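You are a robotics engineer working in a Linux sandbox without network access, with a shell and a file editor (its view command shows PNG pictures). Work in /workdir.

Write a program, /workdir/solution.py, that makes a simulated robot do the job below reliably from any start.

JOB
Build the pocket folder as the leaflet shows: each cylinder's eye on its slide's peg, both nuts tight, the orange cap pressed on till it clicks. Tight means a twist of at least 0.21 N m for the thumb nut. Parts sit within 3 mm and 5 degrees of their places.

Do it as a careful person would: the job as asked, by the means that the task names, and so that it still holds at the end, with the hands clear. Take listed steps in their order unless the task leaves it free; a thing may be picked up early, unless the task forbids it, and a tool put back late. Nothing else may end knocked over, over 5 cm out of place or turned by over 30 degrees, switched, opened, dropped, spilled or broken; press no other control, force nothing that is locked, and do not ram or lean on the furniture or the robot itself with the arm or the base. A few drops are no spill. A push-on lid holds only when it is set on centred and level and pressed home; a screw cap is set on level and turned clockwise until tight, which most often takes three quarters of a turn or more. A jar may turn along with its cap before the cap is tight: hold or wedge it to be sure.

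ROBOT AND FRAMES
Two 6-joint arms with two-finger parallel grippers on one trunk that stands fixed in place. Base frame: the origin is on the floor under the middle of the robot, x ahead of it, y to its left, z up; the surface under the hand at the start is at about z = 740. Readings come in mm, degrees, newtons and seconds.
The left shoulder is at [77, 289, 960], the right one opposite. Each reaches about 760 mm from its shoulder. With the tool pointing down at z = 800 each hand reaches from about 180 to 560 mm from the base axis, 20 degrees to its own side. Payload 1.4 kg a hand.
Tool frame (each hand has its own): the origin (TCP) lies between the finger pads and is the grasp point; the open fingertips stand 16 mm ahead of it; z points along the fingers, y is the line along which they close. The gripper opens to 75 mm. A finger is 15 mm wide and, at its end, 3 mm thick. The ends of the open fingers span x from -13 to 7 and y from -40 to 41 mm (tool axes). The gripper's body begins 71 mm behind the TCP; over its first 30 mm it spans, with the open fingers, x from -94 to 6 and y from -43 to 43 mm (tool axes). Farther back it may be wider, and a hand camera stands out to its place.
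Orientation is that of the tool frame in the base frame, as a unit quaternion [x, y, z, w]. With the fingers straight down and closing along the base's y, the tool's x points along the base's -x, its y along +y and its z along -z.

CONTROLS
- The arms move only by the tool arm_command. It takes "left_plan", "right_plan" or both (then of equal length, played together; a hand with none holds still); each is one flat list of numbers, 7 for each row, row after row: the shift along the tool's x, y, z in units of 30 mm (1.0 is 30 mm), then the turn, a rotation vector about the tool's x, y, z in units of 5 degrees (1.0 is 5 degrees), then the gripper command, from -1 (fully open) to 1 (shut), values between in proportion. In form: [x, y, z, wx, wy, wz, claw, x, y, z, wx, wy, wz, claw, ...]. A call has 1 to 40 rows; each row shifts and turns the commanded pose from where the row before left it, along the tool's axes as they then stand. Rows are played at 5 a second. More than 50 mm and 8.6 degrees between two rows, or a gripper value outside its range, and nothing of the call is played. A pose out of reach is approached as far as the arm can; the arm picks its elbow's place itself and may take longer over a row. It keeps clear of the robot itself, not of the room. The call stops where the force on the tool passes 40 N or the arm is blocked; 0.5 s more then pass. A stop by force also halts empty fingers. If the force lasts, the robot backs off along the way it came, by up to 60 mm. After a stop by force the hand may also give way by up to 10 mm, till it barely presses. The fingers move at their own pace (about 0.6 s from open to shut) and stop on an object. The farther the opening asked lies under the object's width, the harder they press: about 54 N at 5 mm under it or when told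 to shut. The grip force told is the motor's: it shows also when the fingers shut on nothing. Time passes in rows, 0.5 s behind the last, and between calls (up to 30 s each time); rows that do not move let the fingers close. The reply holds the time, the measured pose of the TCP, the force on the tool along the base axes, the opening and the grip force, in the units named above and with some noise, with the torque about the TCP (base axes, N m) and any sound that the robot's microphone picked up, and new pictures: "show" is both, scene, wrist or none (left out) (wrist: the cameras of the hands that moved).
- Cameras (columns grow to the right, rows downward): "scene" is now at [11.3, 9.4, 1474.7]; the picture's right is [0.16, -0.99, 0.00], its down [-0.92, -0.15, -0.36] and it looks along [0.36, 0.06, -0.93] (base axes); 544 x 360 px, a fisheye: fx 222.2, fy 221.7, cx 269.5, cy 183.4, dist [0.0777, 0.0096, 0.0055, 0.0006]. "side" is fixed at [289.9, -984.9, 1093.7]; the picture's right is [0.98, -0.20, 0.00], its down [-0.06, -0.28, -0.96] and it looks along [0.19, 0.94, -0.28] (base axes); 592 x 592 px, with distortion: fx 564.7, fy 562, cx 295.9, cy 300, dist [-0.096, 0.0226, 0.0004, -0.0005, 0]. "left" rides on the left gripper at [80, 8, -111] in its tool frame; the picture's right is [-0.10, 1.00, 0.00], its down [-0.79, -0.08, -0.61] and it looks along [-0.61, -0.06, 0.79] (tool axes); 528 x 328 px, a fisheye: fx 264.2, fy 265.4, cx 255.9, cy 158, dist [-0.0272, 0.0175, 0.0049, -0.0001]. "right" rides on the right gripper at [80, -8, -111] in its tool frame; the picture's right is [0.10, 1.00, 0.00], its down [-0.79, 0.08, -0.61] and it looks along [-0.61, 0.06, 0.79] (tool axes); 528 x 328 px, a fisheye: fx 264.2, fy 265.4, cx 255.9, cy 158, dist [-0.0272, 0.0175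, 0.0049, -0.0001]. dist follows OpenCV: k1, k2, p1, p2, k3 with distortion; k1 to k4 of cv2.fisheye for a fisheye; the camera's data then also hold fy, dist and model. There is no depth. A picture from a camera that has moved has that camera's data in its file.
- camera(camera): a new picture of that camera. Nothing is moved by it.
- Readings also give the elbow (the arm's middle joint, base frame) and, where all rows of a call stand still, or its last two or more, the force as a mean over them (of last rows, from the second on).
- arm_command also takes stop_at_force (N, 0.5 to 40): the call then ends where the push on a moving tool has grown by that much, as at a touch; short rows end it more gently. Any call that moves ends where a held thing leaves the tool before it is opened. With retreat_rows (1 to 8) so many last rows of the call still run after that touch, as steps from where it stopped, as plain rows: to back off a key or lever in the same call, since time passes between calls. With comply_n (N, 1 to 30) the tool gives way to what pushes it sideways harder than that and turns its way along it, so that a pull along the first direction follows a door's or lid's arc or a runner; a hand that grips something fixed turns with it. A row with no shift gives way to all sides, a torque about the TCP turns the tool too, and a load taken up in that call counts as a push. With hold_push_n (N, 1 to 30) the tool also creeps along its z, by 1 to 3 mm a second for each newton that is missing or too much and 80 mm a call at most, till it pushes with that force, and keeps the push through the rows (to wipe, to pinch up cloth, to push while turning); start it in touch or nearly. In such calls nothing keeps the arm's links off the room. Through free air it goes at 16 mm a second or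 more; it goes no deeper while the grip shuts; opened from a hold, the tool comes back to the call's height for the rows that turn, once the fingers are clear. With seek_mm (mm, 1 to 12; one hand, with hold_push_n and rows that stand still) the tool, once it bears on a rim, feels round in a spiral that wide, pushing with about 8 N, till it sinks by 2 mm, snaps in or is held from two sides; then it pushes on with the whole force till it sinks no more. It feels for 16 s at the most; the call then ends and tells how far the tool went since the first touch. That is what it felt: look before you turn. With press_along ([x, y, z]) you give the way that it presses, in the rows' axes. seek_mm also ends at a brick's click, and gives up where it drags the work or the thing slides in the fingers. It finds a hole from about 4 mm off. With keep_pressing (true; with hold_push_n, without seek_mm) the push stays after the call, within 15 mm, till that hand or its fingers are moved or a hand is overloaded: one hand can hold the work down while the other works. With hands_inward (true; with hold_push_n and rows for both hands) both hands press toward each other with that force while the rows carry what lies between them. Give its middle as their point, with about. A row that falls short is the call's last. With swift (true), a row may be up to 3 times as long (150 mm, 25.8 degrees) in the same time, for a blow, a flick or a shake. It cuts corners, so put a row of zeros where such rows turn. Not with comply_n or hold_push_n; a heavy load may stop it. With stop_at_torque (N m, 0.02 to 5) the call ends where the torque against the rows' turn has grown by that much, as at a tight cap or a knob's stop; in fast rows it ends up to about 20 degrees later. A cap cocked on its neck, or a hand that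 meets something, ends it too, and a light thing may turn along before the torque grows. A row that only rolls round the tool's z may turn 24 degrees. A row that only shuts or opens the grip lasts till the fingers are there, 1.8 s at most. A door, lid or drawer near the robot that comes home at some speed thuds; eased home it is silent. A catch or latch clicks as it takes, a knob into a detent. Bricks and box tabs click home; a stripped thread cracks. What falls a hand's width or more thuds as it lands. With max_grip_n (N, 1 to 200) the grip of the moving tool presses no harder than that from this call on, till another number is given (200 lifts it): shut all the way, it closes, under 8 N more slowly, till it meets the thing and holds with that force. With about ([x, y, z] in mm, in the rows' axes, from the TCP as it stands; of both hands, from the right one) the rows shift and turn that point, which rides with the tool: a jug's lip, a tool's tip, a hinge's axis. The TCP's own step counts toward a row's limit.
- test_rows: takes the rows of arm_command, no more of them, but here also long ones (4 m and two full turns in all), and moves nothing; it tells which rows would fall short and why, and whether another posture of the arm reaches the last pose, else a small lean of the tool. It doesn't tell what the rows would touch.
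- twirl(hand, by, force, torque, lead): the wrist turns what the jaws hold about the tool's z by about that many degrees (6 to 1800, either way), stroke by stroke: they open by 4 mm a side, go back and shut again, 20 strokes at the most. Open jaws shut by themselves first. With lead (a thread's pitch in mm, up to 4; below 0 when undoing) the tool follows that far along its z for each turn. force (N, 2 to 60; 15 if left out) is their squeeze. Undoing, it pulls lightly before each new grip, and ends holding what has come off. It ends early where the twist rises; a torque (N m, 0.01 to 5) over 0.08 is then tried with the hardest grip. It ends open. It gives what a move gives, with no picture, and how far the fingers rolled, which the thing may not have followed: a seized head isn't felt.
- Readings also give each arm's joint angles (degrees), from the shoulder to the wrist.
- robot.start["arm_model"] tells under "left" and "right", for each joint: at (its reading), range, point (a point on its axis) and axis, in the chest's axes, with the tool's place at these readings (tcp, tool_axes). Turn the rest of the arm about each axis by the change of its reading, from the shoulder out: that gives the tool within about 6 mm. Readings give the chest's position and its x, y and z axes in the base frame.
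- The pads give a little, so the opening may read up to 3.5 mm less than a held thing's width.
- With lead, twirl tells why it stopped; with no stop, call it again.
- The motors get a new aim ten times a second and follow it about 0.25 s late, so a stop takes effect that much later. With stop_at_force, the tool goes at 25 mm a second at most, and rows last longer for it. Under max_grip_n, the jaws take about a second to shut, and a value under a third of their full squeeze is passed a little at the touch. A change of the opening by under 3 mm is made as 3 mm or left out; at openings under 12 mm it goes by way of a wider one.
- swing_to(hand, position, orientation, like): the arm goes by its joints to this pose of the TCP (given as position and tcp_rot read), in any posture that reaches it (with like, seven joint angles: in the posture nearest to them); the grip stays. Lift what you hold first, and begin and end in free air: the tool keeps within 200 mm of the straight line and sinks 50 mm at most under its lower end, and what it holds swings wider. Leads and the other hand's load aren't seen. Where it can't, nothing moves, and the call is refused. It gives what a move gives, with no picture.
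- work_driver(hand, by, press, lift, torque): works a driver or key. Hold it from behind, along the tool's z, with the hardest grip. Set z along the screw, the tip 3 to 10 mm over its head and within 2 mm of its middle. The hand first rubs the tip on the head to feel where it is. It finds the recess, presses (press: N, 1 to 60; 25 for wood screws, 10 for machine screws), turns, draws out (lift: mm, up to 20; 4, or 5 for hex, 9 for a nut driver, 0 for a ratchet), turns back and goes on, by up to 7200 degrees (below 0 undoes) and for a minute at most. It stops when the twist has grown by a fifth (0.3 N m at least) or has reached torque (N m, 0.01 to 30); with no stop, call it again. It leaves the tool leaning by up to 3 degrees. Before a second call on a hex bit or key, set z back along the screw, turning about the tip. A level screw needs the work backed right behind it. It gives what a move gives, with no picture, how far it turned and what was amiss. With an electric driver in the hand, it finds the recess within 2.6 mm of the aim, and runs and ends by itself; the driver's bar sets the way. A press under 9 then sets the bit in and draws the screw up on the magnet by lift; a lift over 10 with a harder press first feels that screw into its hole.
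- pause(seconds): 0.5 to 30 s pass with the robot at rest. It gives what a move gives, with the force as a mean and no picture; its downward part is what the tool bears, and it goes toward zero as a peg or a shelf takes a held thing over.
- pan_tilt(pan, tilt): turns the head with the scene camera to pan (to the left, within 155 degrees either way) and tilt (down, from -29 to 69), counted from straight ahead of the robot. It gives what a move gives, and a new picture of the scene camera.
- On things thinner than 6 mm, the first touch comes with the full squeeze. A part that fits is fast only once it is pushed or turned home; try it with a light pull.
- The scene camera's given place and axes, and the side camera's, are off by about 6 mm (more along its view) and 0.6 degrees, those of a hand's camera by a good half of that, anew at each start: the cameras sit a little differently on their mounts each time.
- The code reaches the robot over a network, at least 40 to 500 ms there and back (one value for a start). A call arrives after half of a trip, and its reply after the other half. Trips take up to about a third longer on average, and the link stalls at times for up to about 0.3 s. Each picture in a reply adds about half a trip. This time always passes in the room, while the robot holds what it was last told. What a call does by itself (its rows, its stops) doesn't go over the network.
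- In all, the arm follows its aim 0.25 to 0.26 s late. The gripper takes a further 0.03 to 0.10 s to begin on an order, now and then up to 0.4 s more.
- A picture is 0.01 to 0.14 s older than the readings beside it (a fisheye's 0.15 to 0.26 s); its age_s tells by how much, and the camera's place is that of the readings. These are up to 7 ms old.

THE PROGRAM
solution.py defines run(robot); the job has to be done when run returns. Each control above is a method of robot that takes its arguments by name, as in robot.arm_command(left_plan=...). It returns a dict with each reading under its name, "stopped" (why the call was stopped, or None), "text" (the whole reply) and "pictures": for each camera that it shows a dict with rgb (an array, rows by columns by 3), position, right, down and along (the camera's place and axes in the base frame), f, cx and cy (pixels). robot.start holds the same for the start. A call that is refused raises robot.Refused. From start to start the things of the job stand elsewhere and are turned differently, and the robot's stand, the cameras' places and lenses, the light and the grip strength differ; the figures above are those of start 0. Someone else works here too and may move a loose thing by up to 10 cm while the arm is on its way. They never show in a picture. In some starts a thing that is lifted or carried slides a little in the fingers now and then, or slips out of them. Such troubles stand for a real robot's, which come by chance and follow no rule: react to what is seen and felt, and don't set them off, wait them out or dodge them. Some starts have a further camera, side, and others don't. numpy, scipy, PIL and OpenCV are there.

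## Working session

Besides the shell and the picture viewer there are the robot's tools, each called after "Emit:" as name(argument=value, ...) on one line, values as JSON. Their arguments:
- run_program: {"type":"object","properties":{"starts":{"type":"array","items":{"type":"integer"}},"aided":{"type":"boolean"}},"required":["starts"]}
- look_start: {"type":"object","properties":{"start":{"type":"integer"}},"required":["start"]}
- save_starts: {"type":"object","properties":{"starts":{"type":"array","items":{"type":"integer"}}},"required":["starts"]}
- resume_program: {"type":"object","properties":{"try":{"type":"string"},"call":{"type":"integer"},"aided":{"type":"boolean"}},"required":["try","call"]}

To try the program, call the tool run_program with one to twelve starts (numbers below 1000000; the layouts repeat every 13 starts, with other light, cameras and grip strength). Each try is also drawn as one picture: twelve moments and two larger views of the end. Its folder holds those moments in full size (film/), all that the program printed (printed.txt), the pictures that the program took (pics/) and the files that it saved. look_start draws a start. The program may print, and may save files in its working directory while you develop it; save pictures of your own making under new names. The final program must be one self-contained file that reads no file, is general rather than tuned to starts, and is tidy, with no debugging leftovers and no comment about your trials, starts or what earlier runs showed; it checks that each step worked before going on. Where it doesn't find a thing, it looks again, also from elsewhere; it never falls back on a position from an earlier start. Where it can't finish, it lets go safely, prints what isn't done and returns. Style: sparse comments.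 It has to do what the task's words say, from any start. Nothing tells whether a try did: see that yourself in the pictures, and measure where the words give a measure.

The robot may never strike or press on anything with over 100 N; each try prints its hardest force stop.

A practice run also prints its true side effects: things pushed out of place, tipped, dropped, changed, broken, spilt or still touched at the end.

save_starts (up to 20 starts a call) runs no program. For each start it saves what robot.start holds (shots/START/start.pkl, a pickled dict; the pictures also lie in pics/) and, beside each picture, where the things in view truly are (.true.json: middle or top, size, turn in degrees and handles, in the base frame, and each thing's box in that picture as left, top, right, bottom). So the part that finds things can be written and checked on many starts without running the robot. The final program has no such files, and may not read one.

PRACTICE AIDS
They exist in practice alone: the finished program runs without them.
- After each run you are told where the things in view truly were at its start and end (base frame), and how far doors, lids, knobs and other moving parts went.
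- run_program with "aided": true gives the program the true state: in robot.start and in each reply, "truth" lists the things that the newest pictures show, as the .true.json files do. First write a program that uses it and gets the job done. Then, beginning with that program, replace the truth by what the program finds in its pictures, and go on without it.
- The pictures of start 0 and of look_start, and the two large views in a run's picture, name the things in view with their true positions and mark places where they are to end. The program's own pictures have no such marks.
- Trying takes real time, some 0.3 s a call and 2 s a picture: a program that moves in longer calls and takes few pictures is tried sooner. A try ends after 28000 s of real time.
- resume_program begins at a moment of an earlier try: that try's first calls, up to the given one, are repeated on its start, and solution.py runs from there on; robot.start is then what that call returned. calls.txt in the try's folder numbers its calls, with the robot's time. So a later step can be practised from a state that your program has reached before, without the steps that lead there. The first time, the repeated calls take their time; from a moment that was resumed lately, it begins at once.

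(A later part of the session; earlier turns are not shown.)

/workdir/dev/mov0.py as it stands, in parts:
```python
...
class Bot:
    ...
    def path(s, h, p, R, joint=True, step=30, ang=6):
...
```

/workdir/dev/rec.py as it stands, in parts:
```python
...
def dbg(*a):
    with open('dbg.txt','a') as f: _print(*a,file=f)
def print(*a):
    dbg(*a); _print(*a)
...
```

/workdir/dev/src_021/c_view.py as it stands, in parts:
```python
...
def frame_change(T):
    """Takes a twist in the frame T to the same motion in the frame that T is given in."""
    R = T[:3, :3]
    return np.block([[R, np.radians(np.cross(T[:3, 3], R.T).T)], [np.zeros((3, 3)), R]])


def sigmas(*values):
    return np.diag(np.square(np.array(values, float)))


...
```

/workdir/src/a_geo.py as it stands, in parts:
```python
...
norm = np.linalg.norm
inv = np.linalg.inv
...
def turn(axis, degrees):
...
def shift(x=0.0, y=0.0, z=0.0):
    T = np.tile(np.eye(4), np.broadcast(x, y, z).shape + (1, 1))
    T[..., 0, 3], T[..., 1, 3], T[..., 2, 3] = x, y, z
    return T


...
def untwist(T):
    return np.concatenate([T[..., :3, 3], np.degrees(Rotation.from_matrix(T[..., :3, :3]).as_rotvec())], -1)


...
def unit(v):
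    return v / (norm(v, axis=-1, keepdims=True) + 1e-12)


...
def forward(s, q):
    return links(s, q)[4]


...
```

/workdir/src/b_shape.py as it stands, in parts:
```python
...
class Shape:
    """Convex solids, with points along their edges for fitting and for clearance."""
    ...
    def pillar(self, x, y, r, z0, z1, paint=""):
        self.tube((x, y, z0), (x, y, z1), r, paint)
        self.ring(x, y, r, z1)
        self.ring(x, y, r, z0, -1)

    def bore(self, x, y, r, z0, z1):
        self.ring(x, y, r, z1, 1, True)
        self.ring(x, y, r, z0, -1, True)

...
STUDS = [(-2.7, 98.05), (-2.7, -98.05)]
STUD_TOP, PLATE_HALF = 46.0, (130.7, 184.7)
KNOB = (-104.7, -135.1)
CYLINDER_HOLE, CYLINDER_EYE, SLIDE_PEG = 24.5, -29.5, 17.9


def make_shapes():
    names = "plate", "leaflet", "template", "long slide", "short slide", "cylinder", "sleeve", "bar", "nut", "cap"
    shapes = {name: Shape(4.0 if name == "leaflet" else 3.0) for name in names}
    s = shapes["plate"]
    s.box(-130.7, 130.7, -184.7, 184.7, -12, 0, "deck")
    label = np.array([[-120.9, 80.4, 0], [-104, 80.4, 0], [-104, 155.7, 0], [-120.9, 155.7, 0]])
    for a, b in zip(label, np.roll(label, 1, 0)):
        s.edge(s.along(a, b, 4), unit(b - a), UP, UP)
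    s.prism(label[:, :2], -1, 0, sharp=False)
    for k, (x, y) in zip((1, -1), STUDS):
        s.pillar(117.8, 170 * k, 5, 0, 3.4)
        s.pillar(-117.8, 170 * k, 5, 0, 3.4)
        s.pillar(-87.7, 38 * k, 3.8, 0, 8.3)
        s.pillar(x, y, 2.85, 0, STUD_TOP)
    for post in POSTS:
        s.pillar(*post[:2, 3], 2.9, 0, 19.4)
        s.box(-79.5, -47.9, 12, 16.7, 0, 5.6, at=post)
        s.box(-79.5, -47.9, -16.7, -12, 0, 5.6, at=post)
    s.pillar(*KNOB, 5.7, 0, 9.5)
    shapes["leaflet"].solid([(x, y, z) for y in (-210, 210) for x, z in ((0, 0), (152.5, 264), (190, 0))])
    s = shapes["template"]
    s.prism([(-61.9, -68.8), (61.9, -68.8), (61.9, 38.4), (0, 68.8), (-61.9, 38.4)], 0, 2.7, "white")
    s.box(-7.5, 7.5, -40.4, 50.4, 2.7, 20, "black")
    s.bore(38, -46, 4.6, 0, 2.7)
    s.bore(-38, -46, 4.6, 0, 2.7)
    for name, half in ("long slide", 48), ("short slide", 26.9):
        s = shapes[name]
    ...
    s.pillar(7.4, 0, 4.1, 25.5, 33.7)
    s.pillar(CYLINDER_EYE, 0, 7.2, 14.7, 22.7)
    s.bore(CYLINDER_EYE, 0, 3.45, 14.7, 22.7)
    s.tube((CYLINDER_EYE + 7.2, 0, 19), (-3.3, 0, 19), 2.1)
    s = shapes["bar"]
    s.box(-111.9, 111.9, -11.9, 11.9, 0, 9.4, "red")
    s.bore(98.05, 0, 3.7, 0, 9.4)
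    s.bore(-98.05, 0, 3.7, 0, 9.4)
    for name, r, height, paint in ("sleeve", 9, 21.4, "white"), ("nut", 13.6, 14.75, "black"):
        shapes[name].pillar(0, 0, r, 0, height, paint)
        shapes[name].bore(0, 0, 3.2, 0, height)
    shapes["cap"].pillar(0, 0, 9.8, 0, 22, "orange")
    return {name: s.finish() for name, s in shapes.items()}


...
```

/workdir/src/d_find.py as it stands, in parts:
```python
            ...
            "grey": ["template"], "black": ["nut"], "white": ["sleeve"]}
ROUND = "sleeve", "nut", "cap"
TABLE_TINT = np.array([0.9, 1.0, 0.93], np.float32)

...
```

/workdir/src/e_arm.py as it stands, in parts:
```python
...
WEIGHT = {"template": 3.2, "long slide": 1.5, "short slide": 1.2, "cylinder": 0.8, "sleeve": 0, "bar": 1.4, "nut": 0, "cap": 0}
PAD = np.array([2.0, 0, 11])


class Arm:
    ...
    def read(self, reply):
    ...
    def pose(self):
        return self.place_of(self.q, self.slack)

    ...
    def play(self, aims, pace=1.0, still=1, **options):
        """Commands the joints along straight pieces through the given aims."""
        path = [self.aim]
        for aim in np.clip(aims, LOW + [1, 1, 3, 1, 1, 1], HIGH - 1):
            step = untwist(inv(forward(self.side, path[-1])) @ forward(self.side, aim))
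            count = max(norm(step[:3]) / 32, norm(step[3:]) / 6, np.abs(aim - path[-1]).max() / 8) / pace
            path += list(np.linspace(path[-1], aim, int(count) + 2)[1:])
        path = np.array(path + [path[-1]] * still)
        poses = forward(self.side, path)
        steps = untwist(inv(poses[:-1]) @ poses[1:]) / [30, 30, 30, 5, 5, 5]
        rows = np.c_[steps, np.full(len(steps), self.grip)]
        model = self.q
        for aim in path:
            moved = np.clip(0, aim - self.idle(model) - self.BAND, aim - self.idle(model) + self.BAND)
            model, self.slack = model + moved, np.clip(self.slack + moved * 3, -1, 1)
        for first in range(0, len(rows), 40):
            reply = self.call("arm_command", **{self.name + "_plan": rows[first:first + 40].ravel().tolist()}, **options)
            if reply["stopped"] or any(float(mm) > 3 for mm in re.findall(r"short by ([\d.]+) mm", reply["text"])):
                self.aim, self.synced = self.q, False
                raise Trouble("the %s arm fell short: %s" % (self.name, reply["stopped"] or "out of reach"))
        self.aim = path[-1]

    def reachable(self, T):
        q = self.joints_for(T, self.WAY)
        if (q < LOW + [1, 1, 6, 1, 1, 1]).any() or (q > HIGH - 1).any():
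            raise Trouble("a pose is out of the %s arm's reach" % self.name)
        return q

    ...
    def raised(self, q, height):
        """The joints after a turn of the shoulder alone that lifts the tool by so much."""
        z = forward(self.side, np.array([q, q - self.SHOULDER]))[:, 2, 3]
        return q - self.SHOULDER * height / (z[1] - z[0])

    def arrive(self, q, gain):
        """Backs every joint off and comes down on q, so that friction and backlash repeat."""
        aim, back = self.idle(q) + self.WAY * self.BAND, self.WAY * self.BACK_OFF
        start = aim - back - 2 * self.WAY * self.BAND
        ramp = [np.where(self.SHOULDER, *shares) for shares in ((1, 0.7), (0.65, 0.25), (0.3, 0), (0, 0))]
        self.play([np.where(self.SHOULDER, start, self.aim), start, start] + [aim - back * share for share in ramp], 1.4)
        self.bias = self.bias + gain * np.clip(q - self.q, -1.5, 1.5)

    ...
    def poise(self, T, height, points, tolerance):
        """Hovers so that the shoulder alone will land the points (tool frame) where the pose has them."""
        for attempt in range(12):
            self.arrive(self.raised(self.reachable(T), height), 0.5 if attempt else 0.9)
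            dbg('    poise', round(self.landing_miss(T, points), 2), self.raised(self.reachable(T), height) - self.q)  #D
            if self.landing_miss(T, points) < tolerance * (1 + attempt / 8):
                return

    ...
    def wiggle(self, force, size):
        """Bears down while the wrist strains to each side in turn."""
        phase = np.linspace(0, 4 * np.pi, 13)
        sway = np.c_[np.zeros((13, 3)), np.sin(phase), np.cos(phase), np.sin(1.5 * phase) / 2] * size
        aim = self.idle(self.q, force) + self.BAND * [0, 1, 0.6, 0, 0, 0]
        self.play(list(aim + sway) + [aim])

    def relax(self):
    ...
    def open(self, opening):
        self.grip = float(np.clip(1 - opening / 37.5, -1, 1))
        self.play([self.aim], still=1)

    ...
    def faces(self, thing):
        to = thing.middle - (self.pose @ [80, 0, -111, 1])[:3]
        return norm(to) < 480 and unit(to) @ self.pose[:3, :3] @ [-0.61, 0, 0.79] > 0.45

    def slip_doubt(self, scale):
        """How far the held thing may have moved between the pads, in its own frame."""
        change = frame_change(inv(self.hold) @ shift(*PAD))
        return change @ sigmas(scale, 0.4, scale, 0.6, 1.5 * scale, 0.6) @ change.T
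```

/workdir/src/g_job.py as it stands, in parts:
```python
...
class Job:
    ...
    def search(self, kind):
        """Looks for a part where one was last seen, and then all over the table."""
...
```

```bash
cd /workdir && rm -rf dev/src_024 && cp -r src dev/src_024 && python3 - <<'E'
import re
def sub(f,a,b,n=1):
    s=open(f).read(); assert s.count(a)>=1,(f,a); open(f,'w').write(s.replace(a,b) if n==0 else s.replace(a,b,n))
B='src/b_shape.py'
sub(B,'STUD_TOP, PLATE_HALF = 46.0,','STUD_TOP, PLATE_HALF = 45.6,')
sub(B,'        s.pillar(x, y, 2.85, 0, STUD_TOP)\n','        s.pillar(x, y, 2.92, 0, 32.15)\n        s.pillar(x, y, 2.7, 32.15, STUD_TOP)\n')
sub(B,'s.pillar(*KNOB, 5.7, 0, 9.5)','s.pillar(*KNOB, 5.75, 0, 9.4)')
sub(B,'''    for name, r, height, paint in ("sleeve", 9, 21.4, "white"), ("nut", 13.6, 14.75, "black"):
        shapes[name].pillar(0, 0, r, 0, height, paint)
        shapes[name].bore(0, 0, 3.2, 0, height)
    shapes["cap"].pillar(0, 0, 9.8, 0, 22, "orange")
''','''    s = shapes["sleeve"]
    s.pillar(0, 0, 9.05, 0, 21.55, "white")
    s.bore(0, 0, 3.25, 0, 21.55)
    s = shapes["nut"]
    s.pillar(0, 0, 8.2, 0, 3.85, "black")
    s.pillar(0, 0, 13.65, 3.85, 14.85, "black")
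    s.bore(0, 0, 3.1, 0, 14.85)
    s = shapes["cap"]
    s.pillar(0, 0, 9.93, 0, 21.95, "orange")
    s.pillar(0, 0, 8.05, 22, 24.05, "orange")
''')
sub(B,'{name: Shape(4.0 if name == "leaflet" else 3.0) for name in names}','{name: Shape(4.0 if name == "leaflet" else 2.0 if name in ROUND else 3.0) for name in names}')
sub(B,'CYLINDER_HOLE, CYLINDER_EYE, SLIDE_PEG = 24.5, -29.5, 17.9\n','CYLINDER_HOLE, CYLINDER_EYE, SLIDE_PEG = 24.5, -29.5, 17.9\nROUND = "sleeve", "nut", "cap"\n')
sub('src/d_find.py','ROUND = "sleeve", "nut", "cap"\n','')
A='src/e_arm.py'
sub(A,'''            step = untwist(inv(forward(self.side, path[-1])) @ forward(self.side, aim))
            count = max(norm(step[:3]) / 32, norm(step[3:]) / 6, np.abs(aim - path[-1]).max() / 8) / pace
''','''            poses = forward(self.side, np.linspace(path[-1], aim, 9))
            rates = norm(untwist(inv(poses[:-1]) @ poses[1:]).reshape(8, 2, 3), axis=2) * 8 / [32, 6]
            count = max(rates.max(), np.abs(aim - path[-1]).max() / 8) / pace
''')
sub(A,'self.arrive(self.raised(self.reachable(T), height), 0.5 if attempt else 0.9)','self.arrive(self.raised(self.reachable(T), height), 0.35)')
sub(A,'''        """Bears down while the wrist strains to each side in turn."""
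        phase = np.linspace(0, 4 * np.pi, 13)
        sway = np.c_[np.zeros((13, 3)), np.sin(phase), np.cos(phase), np.sin(1.5 * phase) / 2] * size
        aim = self.idle(self.q, force) + self.BAND * [0, 1, 0.6, 0, 0, 0]
        self.play(list(aim + sway) + [aim])
''','''        """Eases off and bears down again while the wrist strains to and fro."""
        idle, phase = self.idle(self.q), np.linspace(0, np.pi, 25)[:, None]
        bearing_down = self.idle(self.q, force) + self.BAND * [0, 1, 0.6, 0, 0, 0] - idle
        self.play(idle + bearing_down * (0.2 - 0.8 * np.cos(phase)) + np.sin(phase * [0, 0, 0, 10, 8, 6]) * size)
''')
sub(A,'''        change = frame_change(inv(self.hold) @ shift(*PAD))
        return change @ sigmas(scale, 0.4, scale, 0.6, 1.5 * scale, 0.6) @ change.T
''','''        fall, depth = np.r_[self.pose[2, :3], 0, 0, 0] * scale, np.r_[SIGHT, 0, 0, 0] * (self.held.kind not in ROUND)
        change = frame_change(inv(self.hold) @ shift(*PAD))
        return change @ (sigmas(0.1, 0.4, 0.1, 0.6, 0.5 + scale, 0.6) + np.outer(fall, fall) + np.outer(depth, depth)) @ change.T
''')
sub(A,'unit(to) @ self.pose[:3, :3] @ [-0.61, 0, 0.79] > 0.45','unit(to) @ self.pose[:3, :3] @ SIGHT > 0.45')
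sub(A,'PAD = np.array([2.0, 0, 11])\n','PAD, SIGHT = np.array([2.0, 0, 11]), np.array([-0.61, 0, 0.79])\n')
E
grep -n "BODY" src/*.py
```

```text
src/d_find.py:55:    for thing in known + [BODY]:
src/f_plan.py:27:BODY = robot_body()
src/f_plan.py:64:    return min(clearance(hand.at(shift(z=rise) @ pose), obstacles + [BODY]) for rise in rises)
src/f_plan.py:88:        if clearance(part.at(SPOTS[k]), scene + [BODY], 25.0) < 22:
src/f_plan.py:124:    free = [all(clearance(part.at(step @ part.pose), scene + [BODY]) > least for step in way) for way in ways]
src/f_plan.py:151:        return min(min(clearance(b, obstacles + [BODY], 20.0), carry(b.pose, b.shape.cloud)[:, 2].min() - TABLE) for b in bodies)
```

```bash
cd /workdir && python3 - <<'E'
import re,glob
rows=[]
for f in sorted(glob.glob('runs/024*/dbg.txt')):
    kind=None
    for l in open(f):
        if l.startswith('PLAN'): kind=l[5:16]; lean=re.search(r'(True|False) (\S+) (\S+)',l).groups()[1:]
        if kind and 'slide' in kind and l.startswith(' touch'):
            a=re.findall(r'\[([^\]]*)\]',l); v=list(map(float,a[1].split())); o=list(map(float,a[0].split()))
            rows.append((v[0],v[1],v[2],v[4],kind[:5],lean,f[9:15],o))
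for r in sorted(rows): print(*r)
E
```

```text
-2.42 0.19 0.86 0.74 short ('15.0', '42.3') start1 [-0.6, 0.6]
-2.42 0.35 0.76 0.66 short ('15.0', '42.3') start1 [0.0, 0.0]
-2.1 -0.16 0.79 0.62 long  ('0.0', '42.3') start1 [0.0, 0.0]
-2.1 0.3 0.53 0.3 short ('15.0', '21.5') start1 [0.0, 0.0]
-2.05 0.31 0.68 0.33 short ('15.0', '21.5') start1 [0.0, 0.0]
-1.59 0.0 0.27 -0.07 long  ('0.0', '42.3') start1 [0.0, 0.0]
-1.31 -0.11 0.4 -0.03 long  ('0.0', '42.3') start1 [0.0, 0.0]
-1.15 -0.64 0.38 -0.14 short ('15.0', '42.3') start1 [-0.6, 0.6]
-1.08 -0.09 0.59 0.24 long  ('0.0', '42.3') start1 [0.0, 0.0]
-0.98 0.96 4.68 0.38 short ('30.0', '42.3') start4 [0.1, -0.9]
-0.96 -0.15 0.41 0.37 long  ('0.0', '42.3') start1 [0.0, 0.0]
-0.89 -0.52 0.53 0.61 short ('50.0', '42.3') start4 [0.0, 0.0]
-0.64 0.29 1.05 -0.27 short ('50.0', '42.3') start4 [0.0, 0.0]
-0.61 -0.04 0.98 -0.03 short ('15.0', '21.5') start1 [0.0, 0.0]
-0.41 -0.58 -0.24 -0.31 long  ('55.0', '42.3') start1 [0.0, 0.0]
-0.33 -0.64 0.46 0.71 long  ('50.0', '21.5') start6 [0.0, 0.0]
-0.22 0.16 6.77 0.22 short ('15.0', '42.3') start1 [0.0, 0.0]
-0.1 0.48 1.43 -0.21 short ('30.0', '42.3') start4 [-1.2, -0.2]
-0.07 -0.29 -0.26 -0.4 long  ('10.0', '42.3') start4 [0.0, 0.0]
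0.07 -0.58 -0.54 -0.38 long  ('10.0', '42.3') start3 [0.0, 0.0]
0.13 -0.33 5.41 0.39 long  ('10.0', '42.3') start3 [0.0, 0.0]
0.2 0.43 0.48 -0.36 long  ('20.0', '42.3') start4 [0.0, 0.0]
0.25 -0.41 -0.33 -0.42 long  ('10.0', '42.3') start5 [0.0, 0.0]
0.29 0.85 5.78 0.55 long  ('10.0', '42.3') start6 [0.0, 0.0]
0.3 0.39 1.03 -0.17 long  ('50.0', '21.5') start3 [0.0, 0.0]
0.33 -0.81 5.94 -0.29 short ('15.0', '42.3') start1 [0.7, 0.0]
0.33 -0.78 6.03 -0.18 short ('15.0', '42.3') start1 [0.0, 0.0]
0.35 -0.5 -0.54 -0.49 long  ('10.0', '42.3') start6 [0.7, 0.0]
0.42 -0.69 5.73 -0.29 short ('40.0', '42.3') start3 [0.0, 0.0]
0.5 0.08 6.24 -0.13 short ('50.0', '42.3') start4 [0.0, 0.0]
0.52 0.08 4.89 -0.72 long  ('10.0', '42.3') start6 [0.0, 0.0]
0.57 -0.87 7.19 0.1 short ('30.0', '42.3') start4 [0.0, 0.0]
0.7 0.45 6.14 0.89 short ('55.0', '42.3') start3 [0.0, 0.0]
0.72 -0.48 7.26 -0.06 short ('30.0', '42.3') start4 [0.0, 0.0]
0.75 -0.85 6.72 0.03 short ('40.0', '42.3') start3 [0.0, 0.0]
0.9 0.36 7.44 0.19 short ('30.0', '42.3') start4 [-0.6, 0.6]
1.13 2.06 6.94 -0.55 short ('55.0', '42.3') start3 [0.0, 0.0]
1.44 -0.29 7.39 -0.1 short ('30.0', '42.3') start4 [0.6, 0.8]
1.55 -1.05 7.44 -0.41 short ('30.0', '42.3') start4 [0.7, 0.0]
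```

```bash
cd /workdir && wc -l src/*.py && cat src/a_geo.py src/b_shape.py
```

```text
  117 src/a_geo.py
  221 src/b_shape.py
  194 src/c_view.py
  140 src/d_find.py
  262 src/e_arm.py
  164 src/f_plan.py
  571 src/g_job.py
    8 src/h_run.py
 1677 total
"""Builds the pocket folder: template, slides, cylinders, sleeves, bar, nuts and cap.

Lengths are in mm, angles in degrees; a pose is a 4 x 4 matrix in the base frame.
"""
import re
from functools import cache
from itertools import product

import cv2
import numpy as np
from scipy.linalg import block_diag
from scipy.spatial import ConvexHull
from scipy.spatial.transform import Rotation

TABLE, DECK = 740.0, 752.0
UP = np.array([0.0, 0.0, 1.0])
SIDE = {"left": 1.0, "right": -1.0}
LOW = np.array([-148.0, -88, 14, -88, 2, -118])
HIGH = np.array([173.0, 118, 175, 88, 178, 118])
FLIP = np.diag([-1.0, 1, -1, 1])
norm = np.linalg.norm
inv = np.linalg.inv


class Trouble(Exception):
    pass


# ---------------------------------------------------------------- geometry

def turn(axis, degrees):
    a = np.radians(np.asarray(degrees, float))
    i, j = (axis + 1) % 3, (axis + 2) % 3
    T = np.zeros(a.shape + (4, 4))
    T[..., axis, axis] = T[..., 3, 3] = 1
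    T[..., i, i] = T[..., j, j] = np.cos(a)
    T[..., j, i] = np.sin(a)
    T[..., i, j] = -T[..., j, i]
    return T


def shift(x=0.0, y=0.0, z=0.0):
    T = np.tile(np.eye(4), np.broadcast(x, y, z).shape + (1, 1))
    T[..., 0, 3], T[..., 1, 3], T[..., 2, 3] = x, y, z
    return T


def planar(x, y, z, yaw):
    return shift(x, y, z) @ turn(2, yaw)


def twist(v):
    v = np.asarray(v, float)
    T = shift(v[..., 0], v[..., 1], v[..., 2])
    T[..., :3, :3] = Rotation.from_rotvec(np.radians(v[..., 3:])).as_matrix()
    return T


def untwist(T):
    return np.concatenate([T[..., :3, 3], np.degrees(Rotation.from_matrix(T[..., :3, :3]).as_rotvec())], -1)


def carry(T, P):
    return P @ np.swapaxes(T[..., :3, :3], -1, -2) + T[..., None, :3, 3]


def unit(v):
    return v / (norm(v, axis=-1, keepdims=True) + 1e-12)


def bearing(v):
    return np.degrees(np.arctan2(v[..., 1], v[..., 0]))


def wrap(degrees):
    return (degrees + 180) % 360 - 180


def tilt(T):
    return np.degrees(np.arccos(np.clip(T[..., 2, 2], -1, 1)))


def pointing(heading, lean, roll=0.0):
    return turn(2, heading) @ turn(1, -np.asarray(lean, float)) @ turn(2, roll) @ FLIP


def links(s, q):
    """Frames of the shoulder, the elbow, the fourth joint, the wrist and the tool."""
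    q = np.moveaxis(q, -1, 0)
    shoulder = planar(60, 300 * s, 960, -s * q[0]) @ shift(20) @ turn(1, q[1])
    elbow = shoulder @ shift(z=264) @ turn(1, q[2] - 90)
    fourth = elbow @ shift(245, 0, 60) @ turn(1, q[3] - 90)
    wrist = fourth @ shift(z=-74) @ turn(0, s * (q[4] - 90))
    return shoulder, elbow, fourth, wrist, wrist @ turn(2, s * q[5]) @ FLIP @ shift(44, 0, 166.3)


def forward(s, q):
    return links(s, q)[4]


def inverse(s, T):
    """Joint angles for a tool pose; out of reach, the elbow's angle falls under its limit."""
    w = (T @ [-44, 0, -166.3, 1])[..., :3] - [60, 300 * s, 960]
    azimuth = bearing(w)
    A = turn(2, -azimuth) @ T @ FLIP
    pitch = np.arctan2(A[..., 0, 2], A[..., 2, 2])
    r = np.hypot(w[..., 0], w[..., 1]) - 20 + 74 * np.sin(pitch)
    z = w[..., 2] + 74 * np.cos(pitch)
    a, b = 264.0, np.hypot(245, 60)
    bend = np.arccos(np.clip((r * r + z * z - a * a - b * b) / (2 * a * b), -1, 1))
    q2 = np.arctan2(r, z) - np.arctan2(b * np.sin(bend), a + b * np.cos(bend))
    q3 = bend + np.arctan2(60, 245) - np.maximum(np.hypot(r, z) - a - b, 0) / 30
    q5 = np.pi / 2 - s * np.arcsin(np.clip(A[..., 1, 2], -1, 1))
    q6 = s * np.arctan2(A[..., 1, 0], A[..., 1, 1])
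    return np.degrees(np.stack([-s * np.radians(azimuth), q2, q3, pitch + np.pi - q2 - q3, q5, q6], -1))


# ---------------------------------------------------------------- shapes

class Shape:
    """Convex solids, with points along their edges for fitting and for clearance."""

    def __init__(self, step=3.0):
        self.step = step
        self.edges, self.rounds, self.planes, self.corners, self.paints, self.cloud = [], [], [], [], [], []

    def along(self, a, b, step):
        count = max(1, int(norm(b - a) / step))
        return a + (np.arange(count)[:, None] + 0.5) / count * (b - a)

    def edge(self, points, tangent, face, other):
        self.edges.append(np.hstack(np.broadcast_arrays(points, tangent, face, other)))

    def solid(self, corners, paint="", sharp=True):
        hull = ConvexHull(np.array(corners, float))
        self.planes.append(np.unique(hull.equations.round(4) + 0.0, axis=0))
        self.corners.append(hull.points)
        self.paints.append(paint)
        self.cloud.append(hull.points)
        for i, neighbours in enumerate(hull.neighbors):
            for j in neighbours[neighbours > i]:
                face, other = hull.equations[[i, j], :3]
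                if face @ other < 0.999:
                    a, b = hull.points[np.intersect1d(hull.simplices[i], hull.simplices[j])]
                    self.cloud.append(self.along(a, b, 2 * self.step))
                    if sharp and norm(b - a) > 4:
                        self.edge(self.along(a, b, self.step * (1 + norm(b - a) / 120)), unit(b - a), face, other)

    def prism(self, outline, z0, z1, paint="", at=np.eye(4), sharp=True):
        self.solid(carry(at, np.array([(x, y, z) for x, y in outline for z in (z0, z1)], float)), paint, sharp)

    def box(self, x0, x1, y0, y1, z0, z1, paint="", at=np.eye(4), sharp=True):
        self.prism([(x0, y0), (x1, y0), (x1, y1), (x0, y1)], z0, z1, paint, at, sharp)

    def ring(self, x, y, r, z, up=1, hole=False):
        a = np.linspace(0, 2 * np.pi, max(10, int(8 * r / self.step)), endpoint=False)
        out = np.c_[np.cos(a), np.sin(a), 0 * a]
        self.edge(out * r + [x, y, z], np.cross(UP, out), UP * up, UP * up if hole else out)

    def tube(self, a, b, r, paint=""):
        a, b = np.array(a, float), np.array(b, float)
        axis = unit(b - a)
        self.rounds.append(np.hstack(np.broadcast_arrays(self.along(a, b, 0.7 * self.step), axis, np.full(3, float(r)))))
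        across = np.cross(axis, [0, 1, 0])
        w = np.arange(12) * np.pi / 6
        rim = r * (np.outer(np.cos(w), across) + np.outer(np.sin(w), np.cross(axis, across)))
        self.solid(np.vstack([a + rim, b + rim]), paint, False)

    def pillar(self, x, y, r, z0, z1, paint=""):
        self.tube((x, y, z0), (x, y, z1), r, paint)
        self.ring(x, y, r, z1)
        self.ring(x, y, r, z0, -1)

    def bore(self, x, y, r, z0, z1):
        self.ring(x, y, r, z1, 1, True)
        self.ring(x, y, r, z0, -1, True)

    def finish(self):
        self.edges = np.vstack(self.edges + [np.zeros((0, 12))])
        self.rounds = np.vstack(self.rounds + [np.zeros((0, 9))])
        self.cloud = np.vstack(self.cloud)
        most = max(map(len, self.planes))
        self.planes = np.array([np.resize(p, (most, 4)) for p in self.planes])
        self.centres = np.array([c.mean(0) for c in self.corners])
        self.radii = np.array([norm(c - c.mean(0), axis=1).max() for c in self.corners])
        self.middle = (self.cloud.min(0) + self.cloud.max(0)) / 2
        self.radius = norm(self.cloud - self.middle, axis=1).max()
        return self

    def contour(self, eye):
        """Points and tangents of the edges that face the eye."""
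        to_eye = eye - self.edges[:, :3]
        front = np.maximum((to_eye * self.edges[:, 6:9]).sum(1), (to_eye * self.edges[:, 9:]).sum(1)) > 0
        centre, axis, r = self.rounds[:, :3], self.rounds[:, 3:6], self.rounds[:, 6:7]
        v = eye - centre
        v -= axis * (v * axis).sum(1, keepdims=True)
        k = np.minimum(r / (norm(v, axis=1, keepdims=True) + 1e-9), 1)
        aside = np.cross(axis, unit(v)) * np.sqrt(1 - k * k)
        points = [self.edges[front, :3], centre + r * (k * unit(v) + aside), centre + r * (k * unit(v) - aside)]
        return np.vstack(points), np.vstack([self.edges[front, 3:6], axis, axis])

    def hides(self, eye, points, grow):
        ray, to = unit(points - eye), self.centres - eye
        p, s = np.nonzero((to * to).sum(1) - np.maximum(ray @ to.T, 0) ** 2 < (self.radii + 2) ** 2)
        slope = np.einsum("nfk,nk->nf", self.planes[s, :, :3], points[p] - eye)
        t = (grow - self.planes @ np.r_[eye, 1])[s] / np.where(np.abs(slope) < 1e-9, 1e-9, slope)
        enter, leave = np.where(slope <= -1e-9, t, -1e9).max(1), np.where(slope > -1e-9, t, 1e9).min(1)
        return np.isin(np.arange(len(points)), p[(enter < leave) & (enter < 1) & (leave > 0)])

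    def distance(self, points, far):
        points = points[norm(points - self.middle, axis=1) < self.radius + far]
        p, s = np.nonzero(norm(points[:, None] - self.centres, axis=2) < self.radii + far)
        heights = np.einsum("nfk,nk->nf", self.planes[s, :, :3], points[p]) + self.planes[s, :, 3]
        return heights.max(1).min(initial=far)


POSTS = [planar(-56.8, 162.1, 0, 90), planar(-56.8, -162.1, 0, -90),
         planar(102.5, 74.6, 0, 25.8), planar(102.5, -74.6, 0, -25.8)]
STUDS = [(-2.7, 98.05), (-2.7, -98.05)]
STUD_TOP, PLATE_HALF = 45.6, (130.7, 184.7)
KNOB = (-104.7, -135.1)
CYLINDER_HOLE, CYLINDER_EYE, SLIDE_PEG = 24.5, -29.5, 17.9
ROUND = "sleeve", "nut", "cap"


def make_shapes():
    names = "plate", "leaflet", "template", "long slide", "short slide", "cylinder", "sleeve", "bar", "nut", "cap"
    shapes = {name: Shape(4.0 if name == "leaflet" else 2.0 if name in ROUND else 3.0) for name in names}
    s = shapes["plate"]
    s.box(-130.7, 130.7, -184.7, 184.7, -12, 0, "deck")
    label = np.array([[-120.9, 80.4, 0], [-104, 80.4, 0], [-104, 155.7, 0], [-120.9, 155.7, 0]])
    for a, b in zip(label, np.roll(label, 1, 0)):
        s.edge(s.along(a, b, 4), unit(b - a), UP, UP)
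    s.prism(label[:, :2], -1, 0, sharp=False)
    for k, (x, y) in zip((1, -1), STUDS):
        s.pillar(117.8, 170 * k, 5, 0, 3.4)
        s.pillar(-117.8, 170 * k, 5, 0, 3.4)
        s.pillar(-87.7, 38 * k, 3.8, 0, 8.3)
        s.pillar(x, y, 2.92, 0, 32.15)
        s.pillar(x, y, 2.7, 32.15, STUD_TOP)
    for post in POSTS:
        s.pillar(*post[:2, 3], 2.9, 0, 19.4)
        s.box(-79.5, -47.9, 12, 16.7, 0, 5.6, at=post)
        s.box(-79.5, -47.9, -16.7, -12, 0, 5.6, at=post)
    s.pillar(*KNOB, 5.75, 0, 9.4)
    shapes["leaflet"].solid([(x, y, z) for y in (-210, 210) for x, z in ((0, 0), (152.5, 264), (190, 0))])
    s = shapes["template"]
    s.prism([(-61.9, -68.8), (61.9, -68.8), (61.9, 38.4), (0, 68.8), (-61.9, 38.4)], 0, 2.7, "white")
    s.box(-7.5, 7.5, -40.4, 50.4, 2.7, 20, "black")
    s.bore(38, -46, 4.6, 0, 2.7)
    s.bore(-38, -46, 4.6, 0, 2.7)
    for name, half in ("long slide", 48), ("short slide", 26.9):
        s = shapes[name]
        s.box(-26.5, -8.4, -half, half, 0, 3.2, "brass")
        s.box(-15.9, 26.4, -10.75, 10.75, 0, 13.3, "brass")
        s.pillar(SLIDE_PEG, 0, 2.6, 13.3, 24.2)
    s = shapes["cylinder"]
    s.box(-3.3, 36.4, -14.8, 14.8, 0, 25.5, "blue")
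    s.bore(CYLINDER_HOLE, 0, 3.55, 0, 25.5)
    s.pillar(7.4, 0, 4.1, 25.5, 33.7)
    s.pillar(CYLINDER_EYE, 0, 7.2, 14.7, 22.7)
    s.bore(CYLINDER_EYE, 0, 3.45, 14.7, 22.7)
    s.tube((CYLINDER_EYE + 7.2, 0, 19), (-3.3, 0, 19), 2.1)
    s = shapes["bar"]
    s.box(-111.9, 111.9, -11.9, 11.9, 0, 9.4, "red")
    s.bore(98.05, 0, 3.7, 0, 9.4)
    s.bore(-98.05, 0, 3.7, 0, 9.4)
    s = shapes["sleeve"]
    s.pillar(0, 0, 9.05, 0, 21.55, "white")
    s.bore(0, 0, 3.25, 0, 21.55)
    s = shapes["nut"]
    s.pillar(0, 0, 8.2, 0, 3.85, "black")
    s.pillar(0, 0, 13.65, 3.85, 14.85, "black")
    s.bore(0, 0, 3.1, 0, 14.85)
    s = shapes["cap"]
    s.pillar(0, 0, 9.93, 0, 21.95, "orange")
    s.pillar(0, 0, 8.05, 22, 24.05, "orange")
    return {name: s.finish() for name, s in shapes.items()}


SHAPES = make_shapes()
HANDS = {}
# A finger's sections from its tip back: z, least x, inner y, outer y.
FINGER = [(16, -3, 0, 2.8), (-10.9, -30, 0.9, 7.5), (-42, -66, 3, 20.5), (-50, -95, 3, 22), (-68, -95, 3, 22)]


def hand_shape(side, opening):
    key = side, round(opening)
    if key not in HANDS:
        s = Shape(2.5)
        for k in 1, -1:
            for pair in zip(FINGER, FINGER[1:]):
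                s.solid([(x, k * (key[1] / 2 + y), z) for z, least, *ys in pair for x in (least, 7) for y in ys], "finger", False)
        s.step = 5.0
        s.box(-95, 7, -43, 43, -85, -66, "body", sharp=False)
        s.box(-95, -16, -28, 28, -190, -85, sharp=False)
        s.box(-16, 80, 8 * side - 5, 8 * side + 5, -124, -113, sharp=False)
        s.step = 2.5
        s.box(-12, 12, -13, 13, -24, 0, at=shift(80, 8 * side, -110.4) @ turn(1, -37.8), sharp=False)
        HANDS[key] = s.finish()
    return HANDS[key]


def finger_outline(opening):
    """The edges of the fingers that the hand's own camera sees against the room."""
    s = Shape(2.0)
    s.box(-1, 1, -1, 1, -200, -198, sharp=False)
    line = np.array([(-44, 2.6, -23.5), (-29, 0.95, -10), (-3, -0.15, 16), (7, 0.25, 16), (7, 2.8, 16), (7, 7.5, -10.9), (7, 20.5, -42)])
    for k in 1, -1:
        points = (line + [0, opening / 2, 0]) * [1, k, 1]
            s.edge(s.along(a, b, s.step), unit(b - a), -UP, -UP)
    return s.finish()


class Thing:
    def __init__(self, kind, pose, shape=None, quality=0.0):
        self.kind, self.pose, self.shape = kind, pose, shape or SHAPES[kind]
        self.seat, self.quality = None, quality

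    @property
    def middle(self):
        return (self.pose @ np.r_[self.shape.middle, 1])[:3]

    def at(self, pose):
        return Thing(self.kind, pose, self.shape)


def clearance(thing, others, far=12.0):
    least = far
    for other in others:
        if norm(thing.middle - other.middle) < thing.shape.radius + other.shape.radius + least:
            T = inv(other.pose) @ thing.pose
            least = other.shape.distance(carry(T, thing.shape.cloud), least)
            least = thing.shape.distance(carry(inv(T), other.shape.cloud), least)
    return least
```

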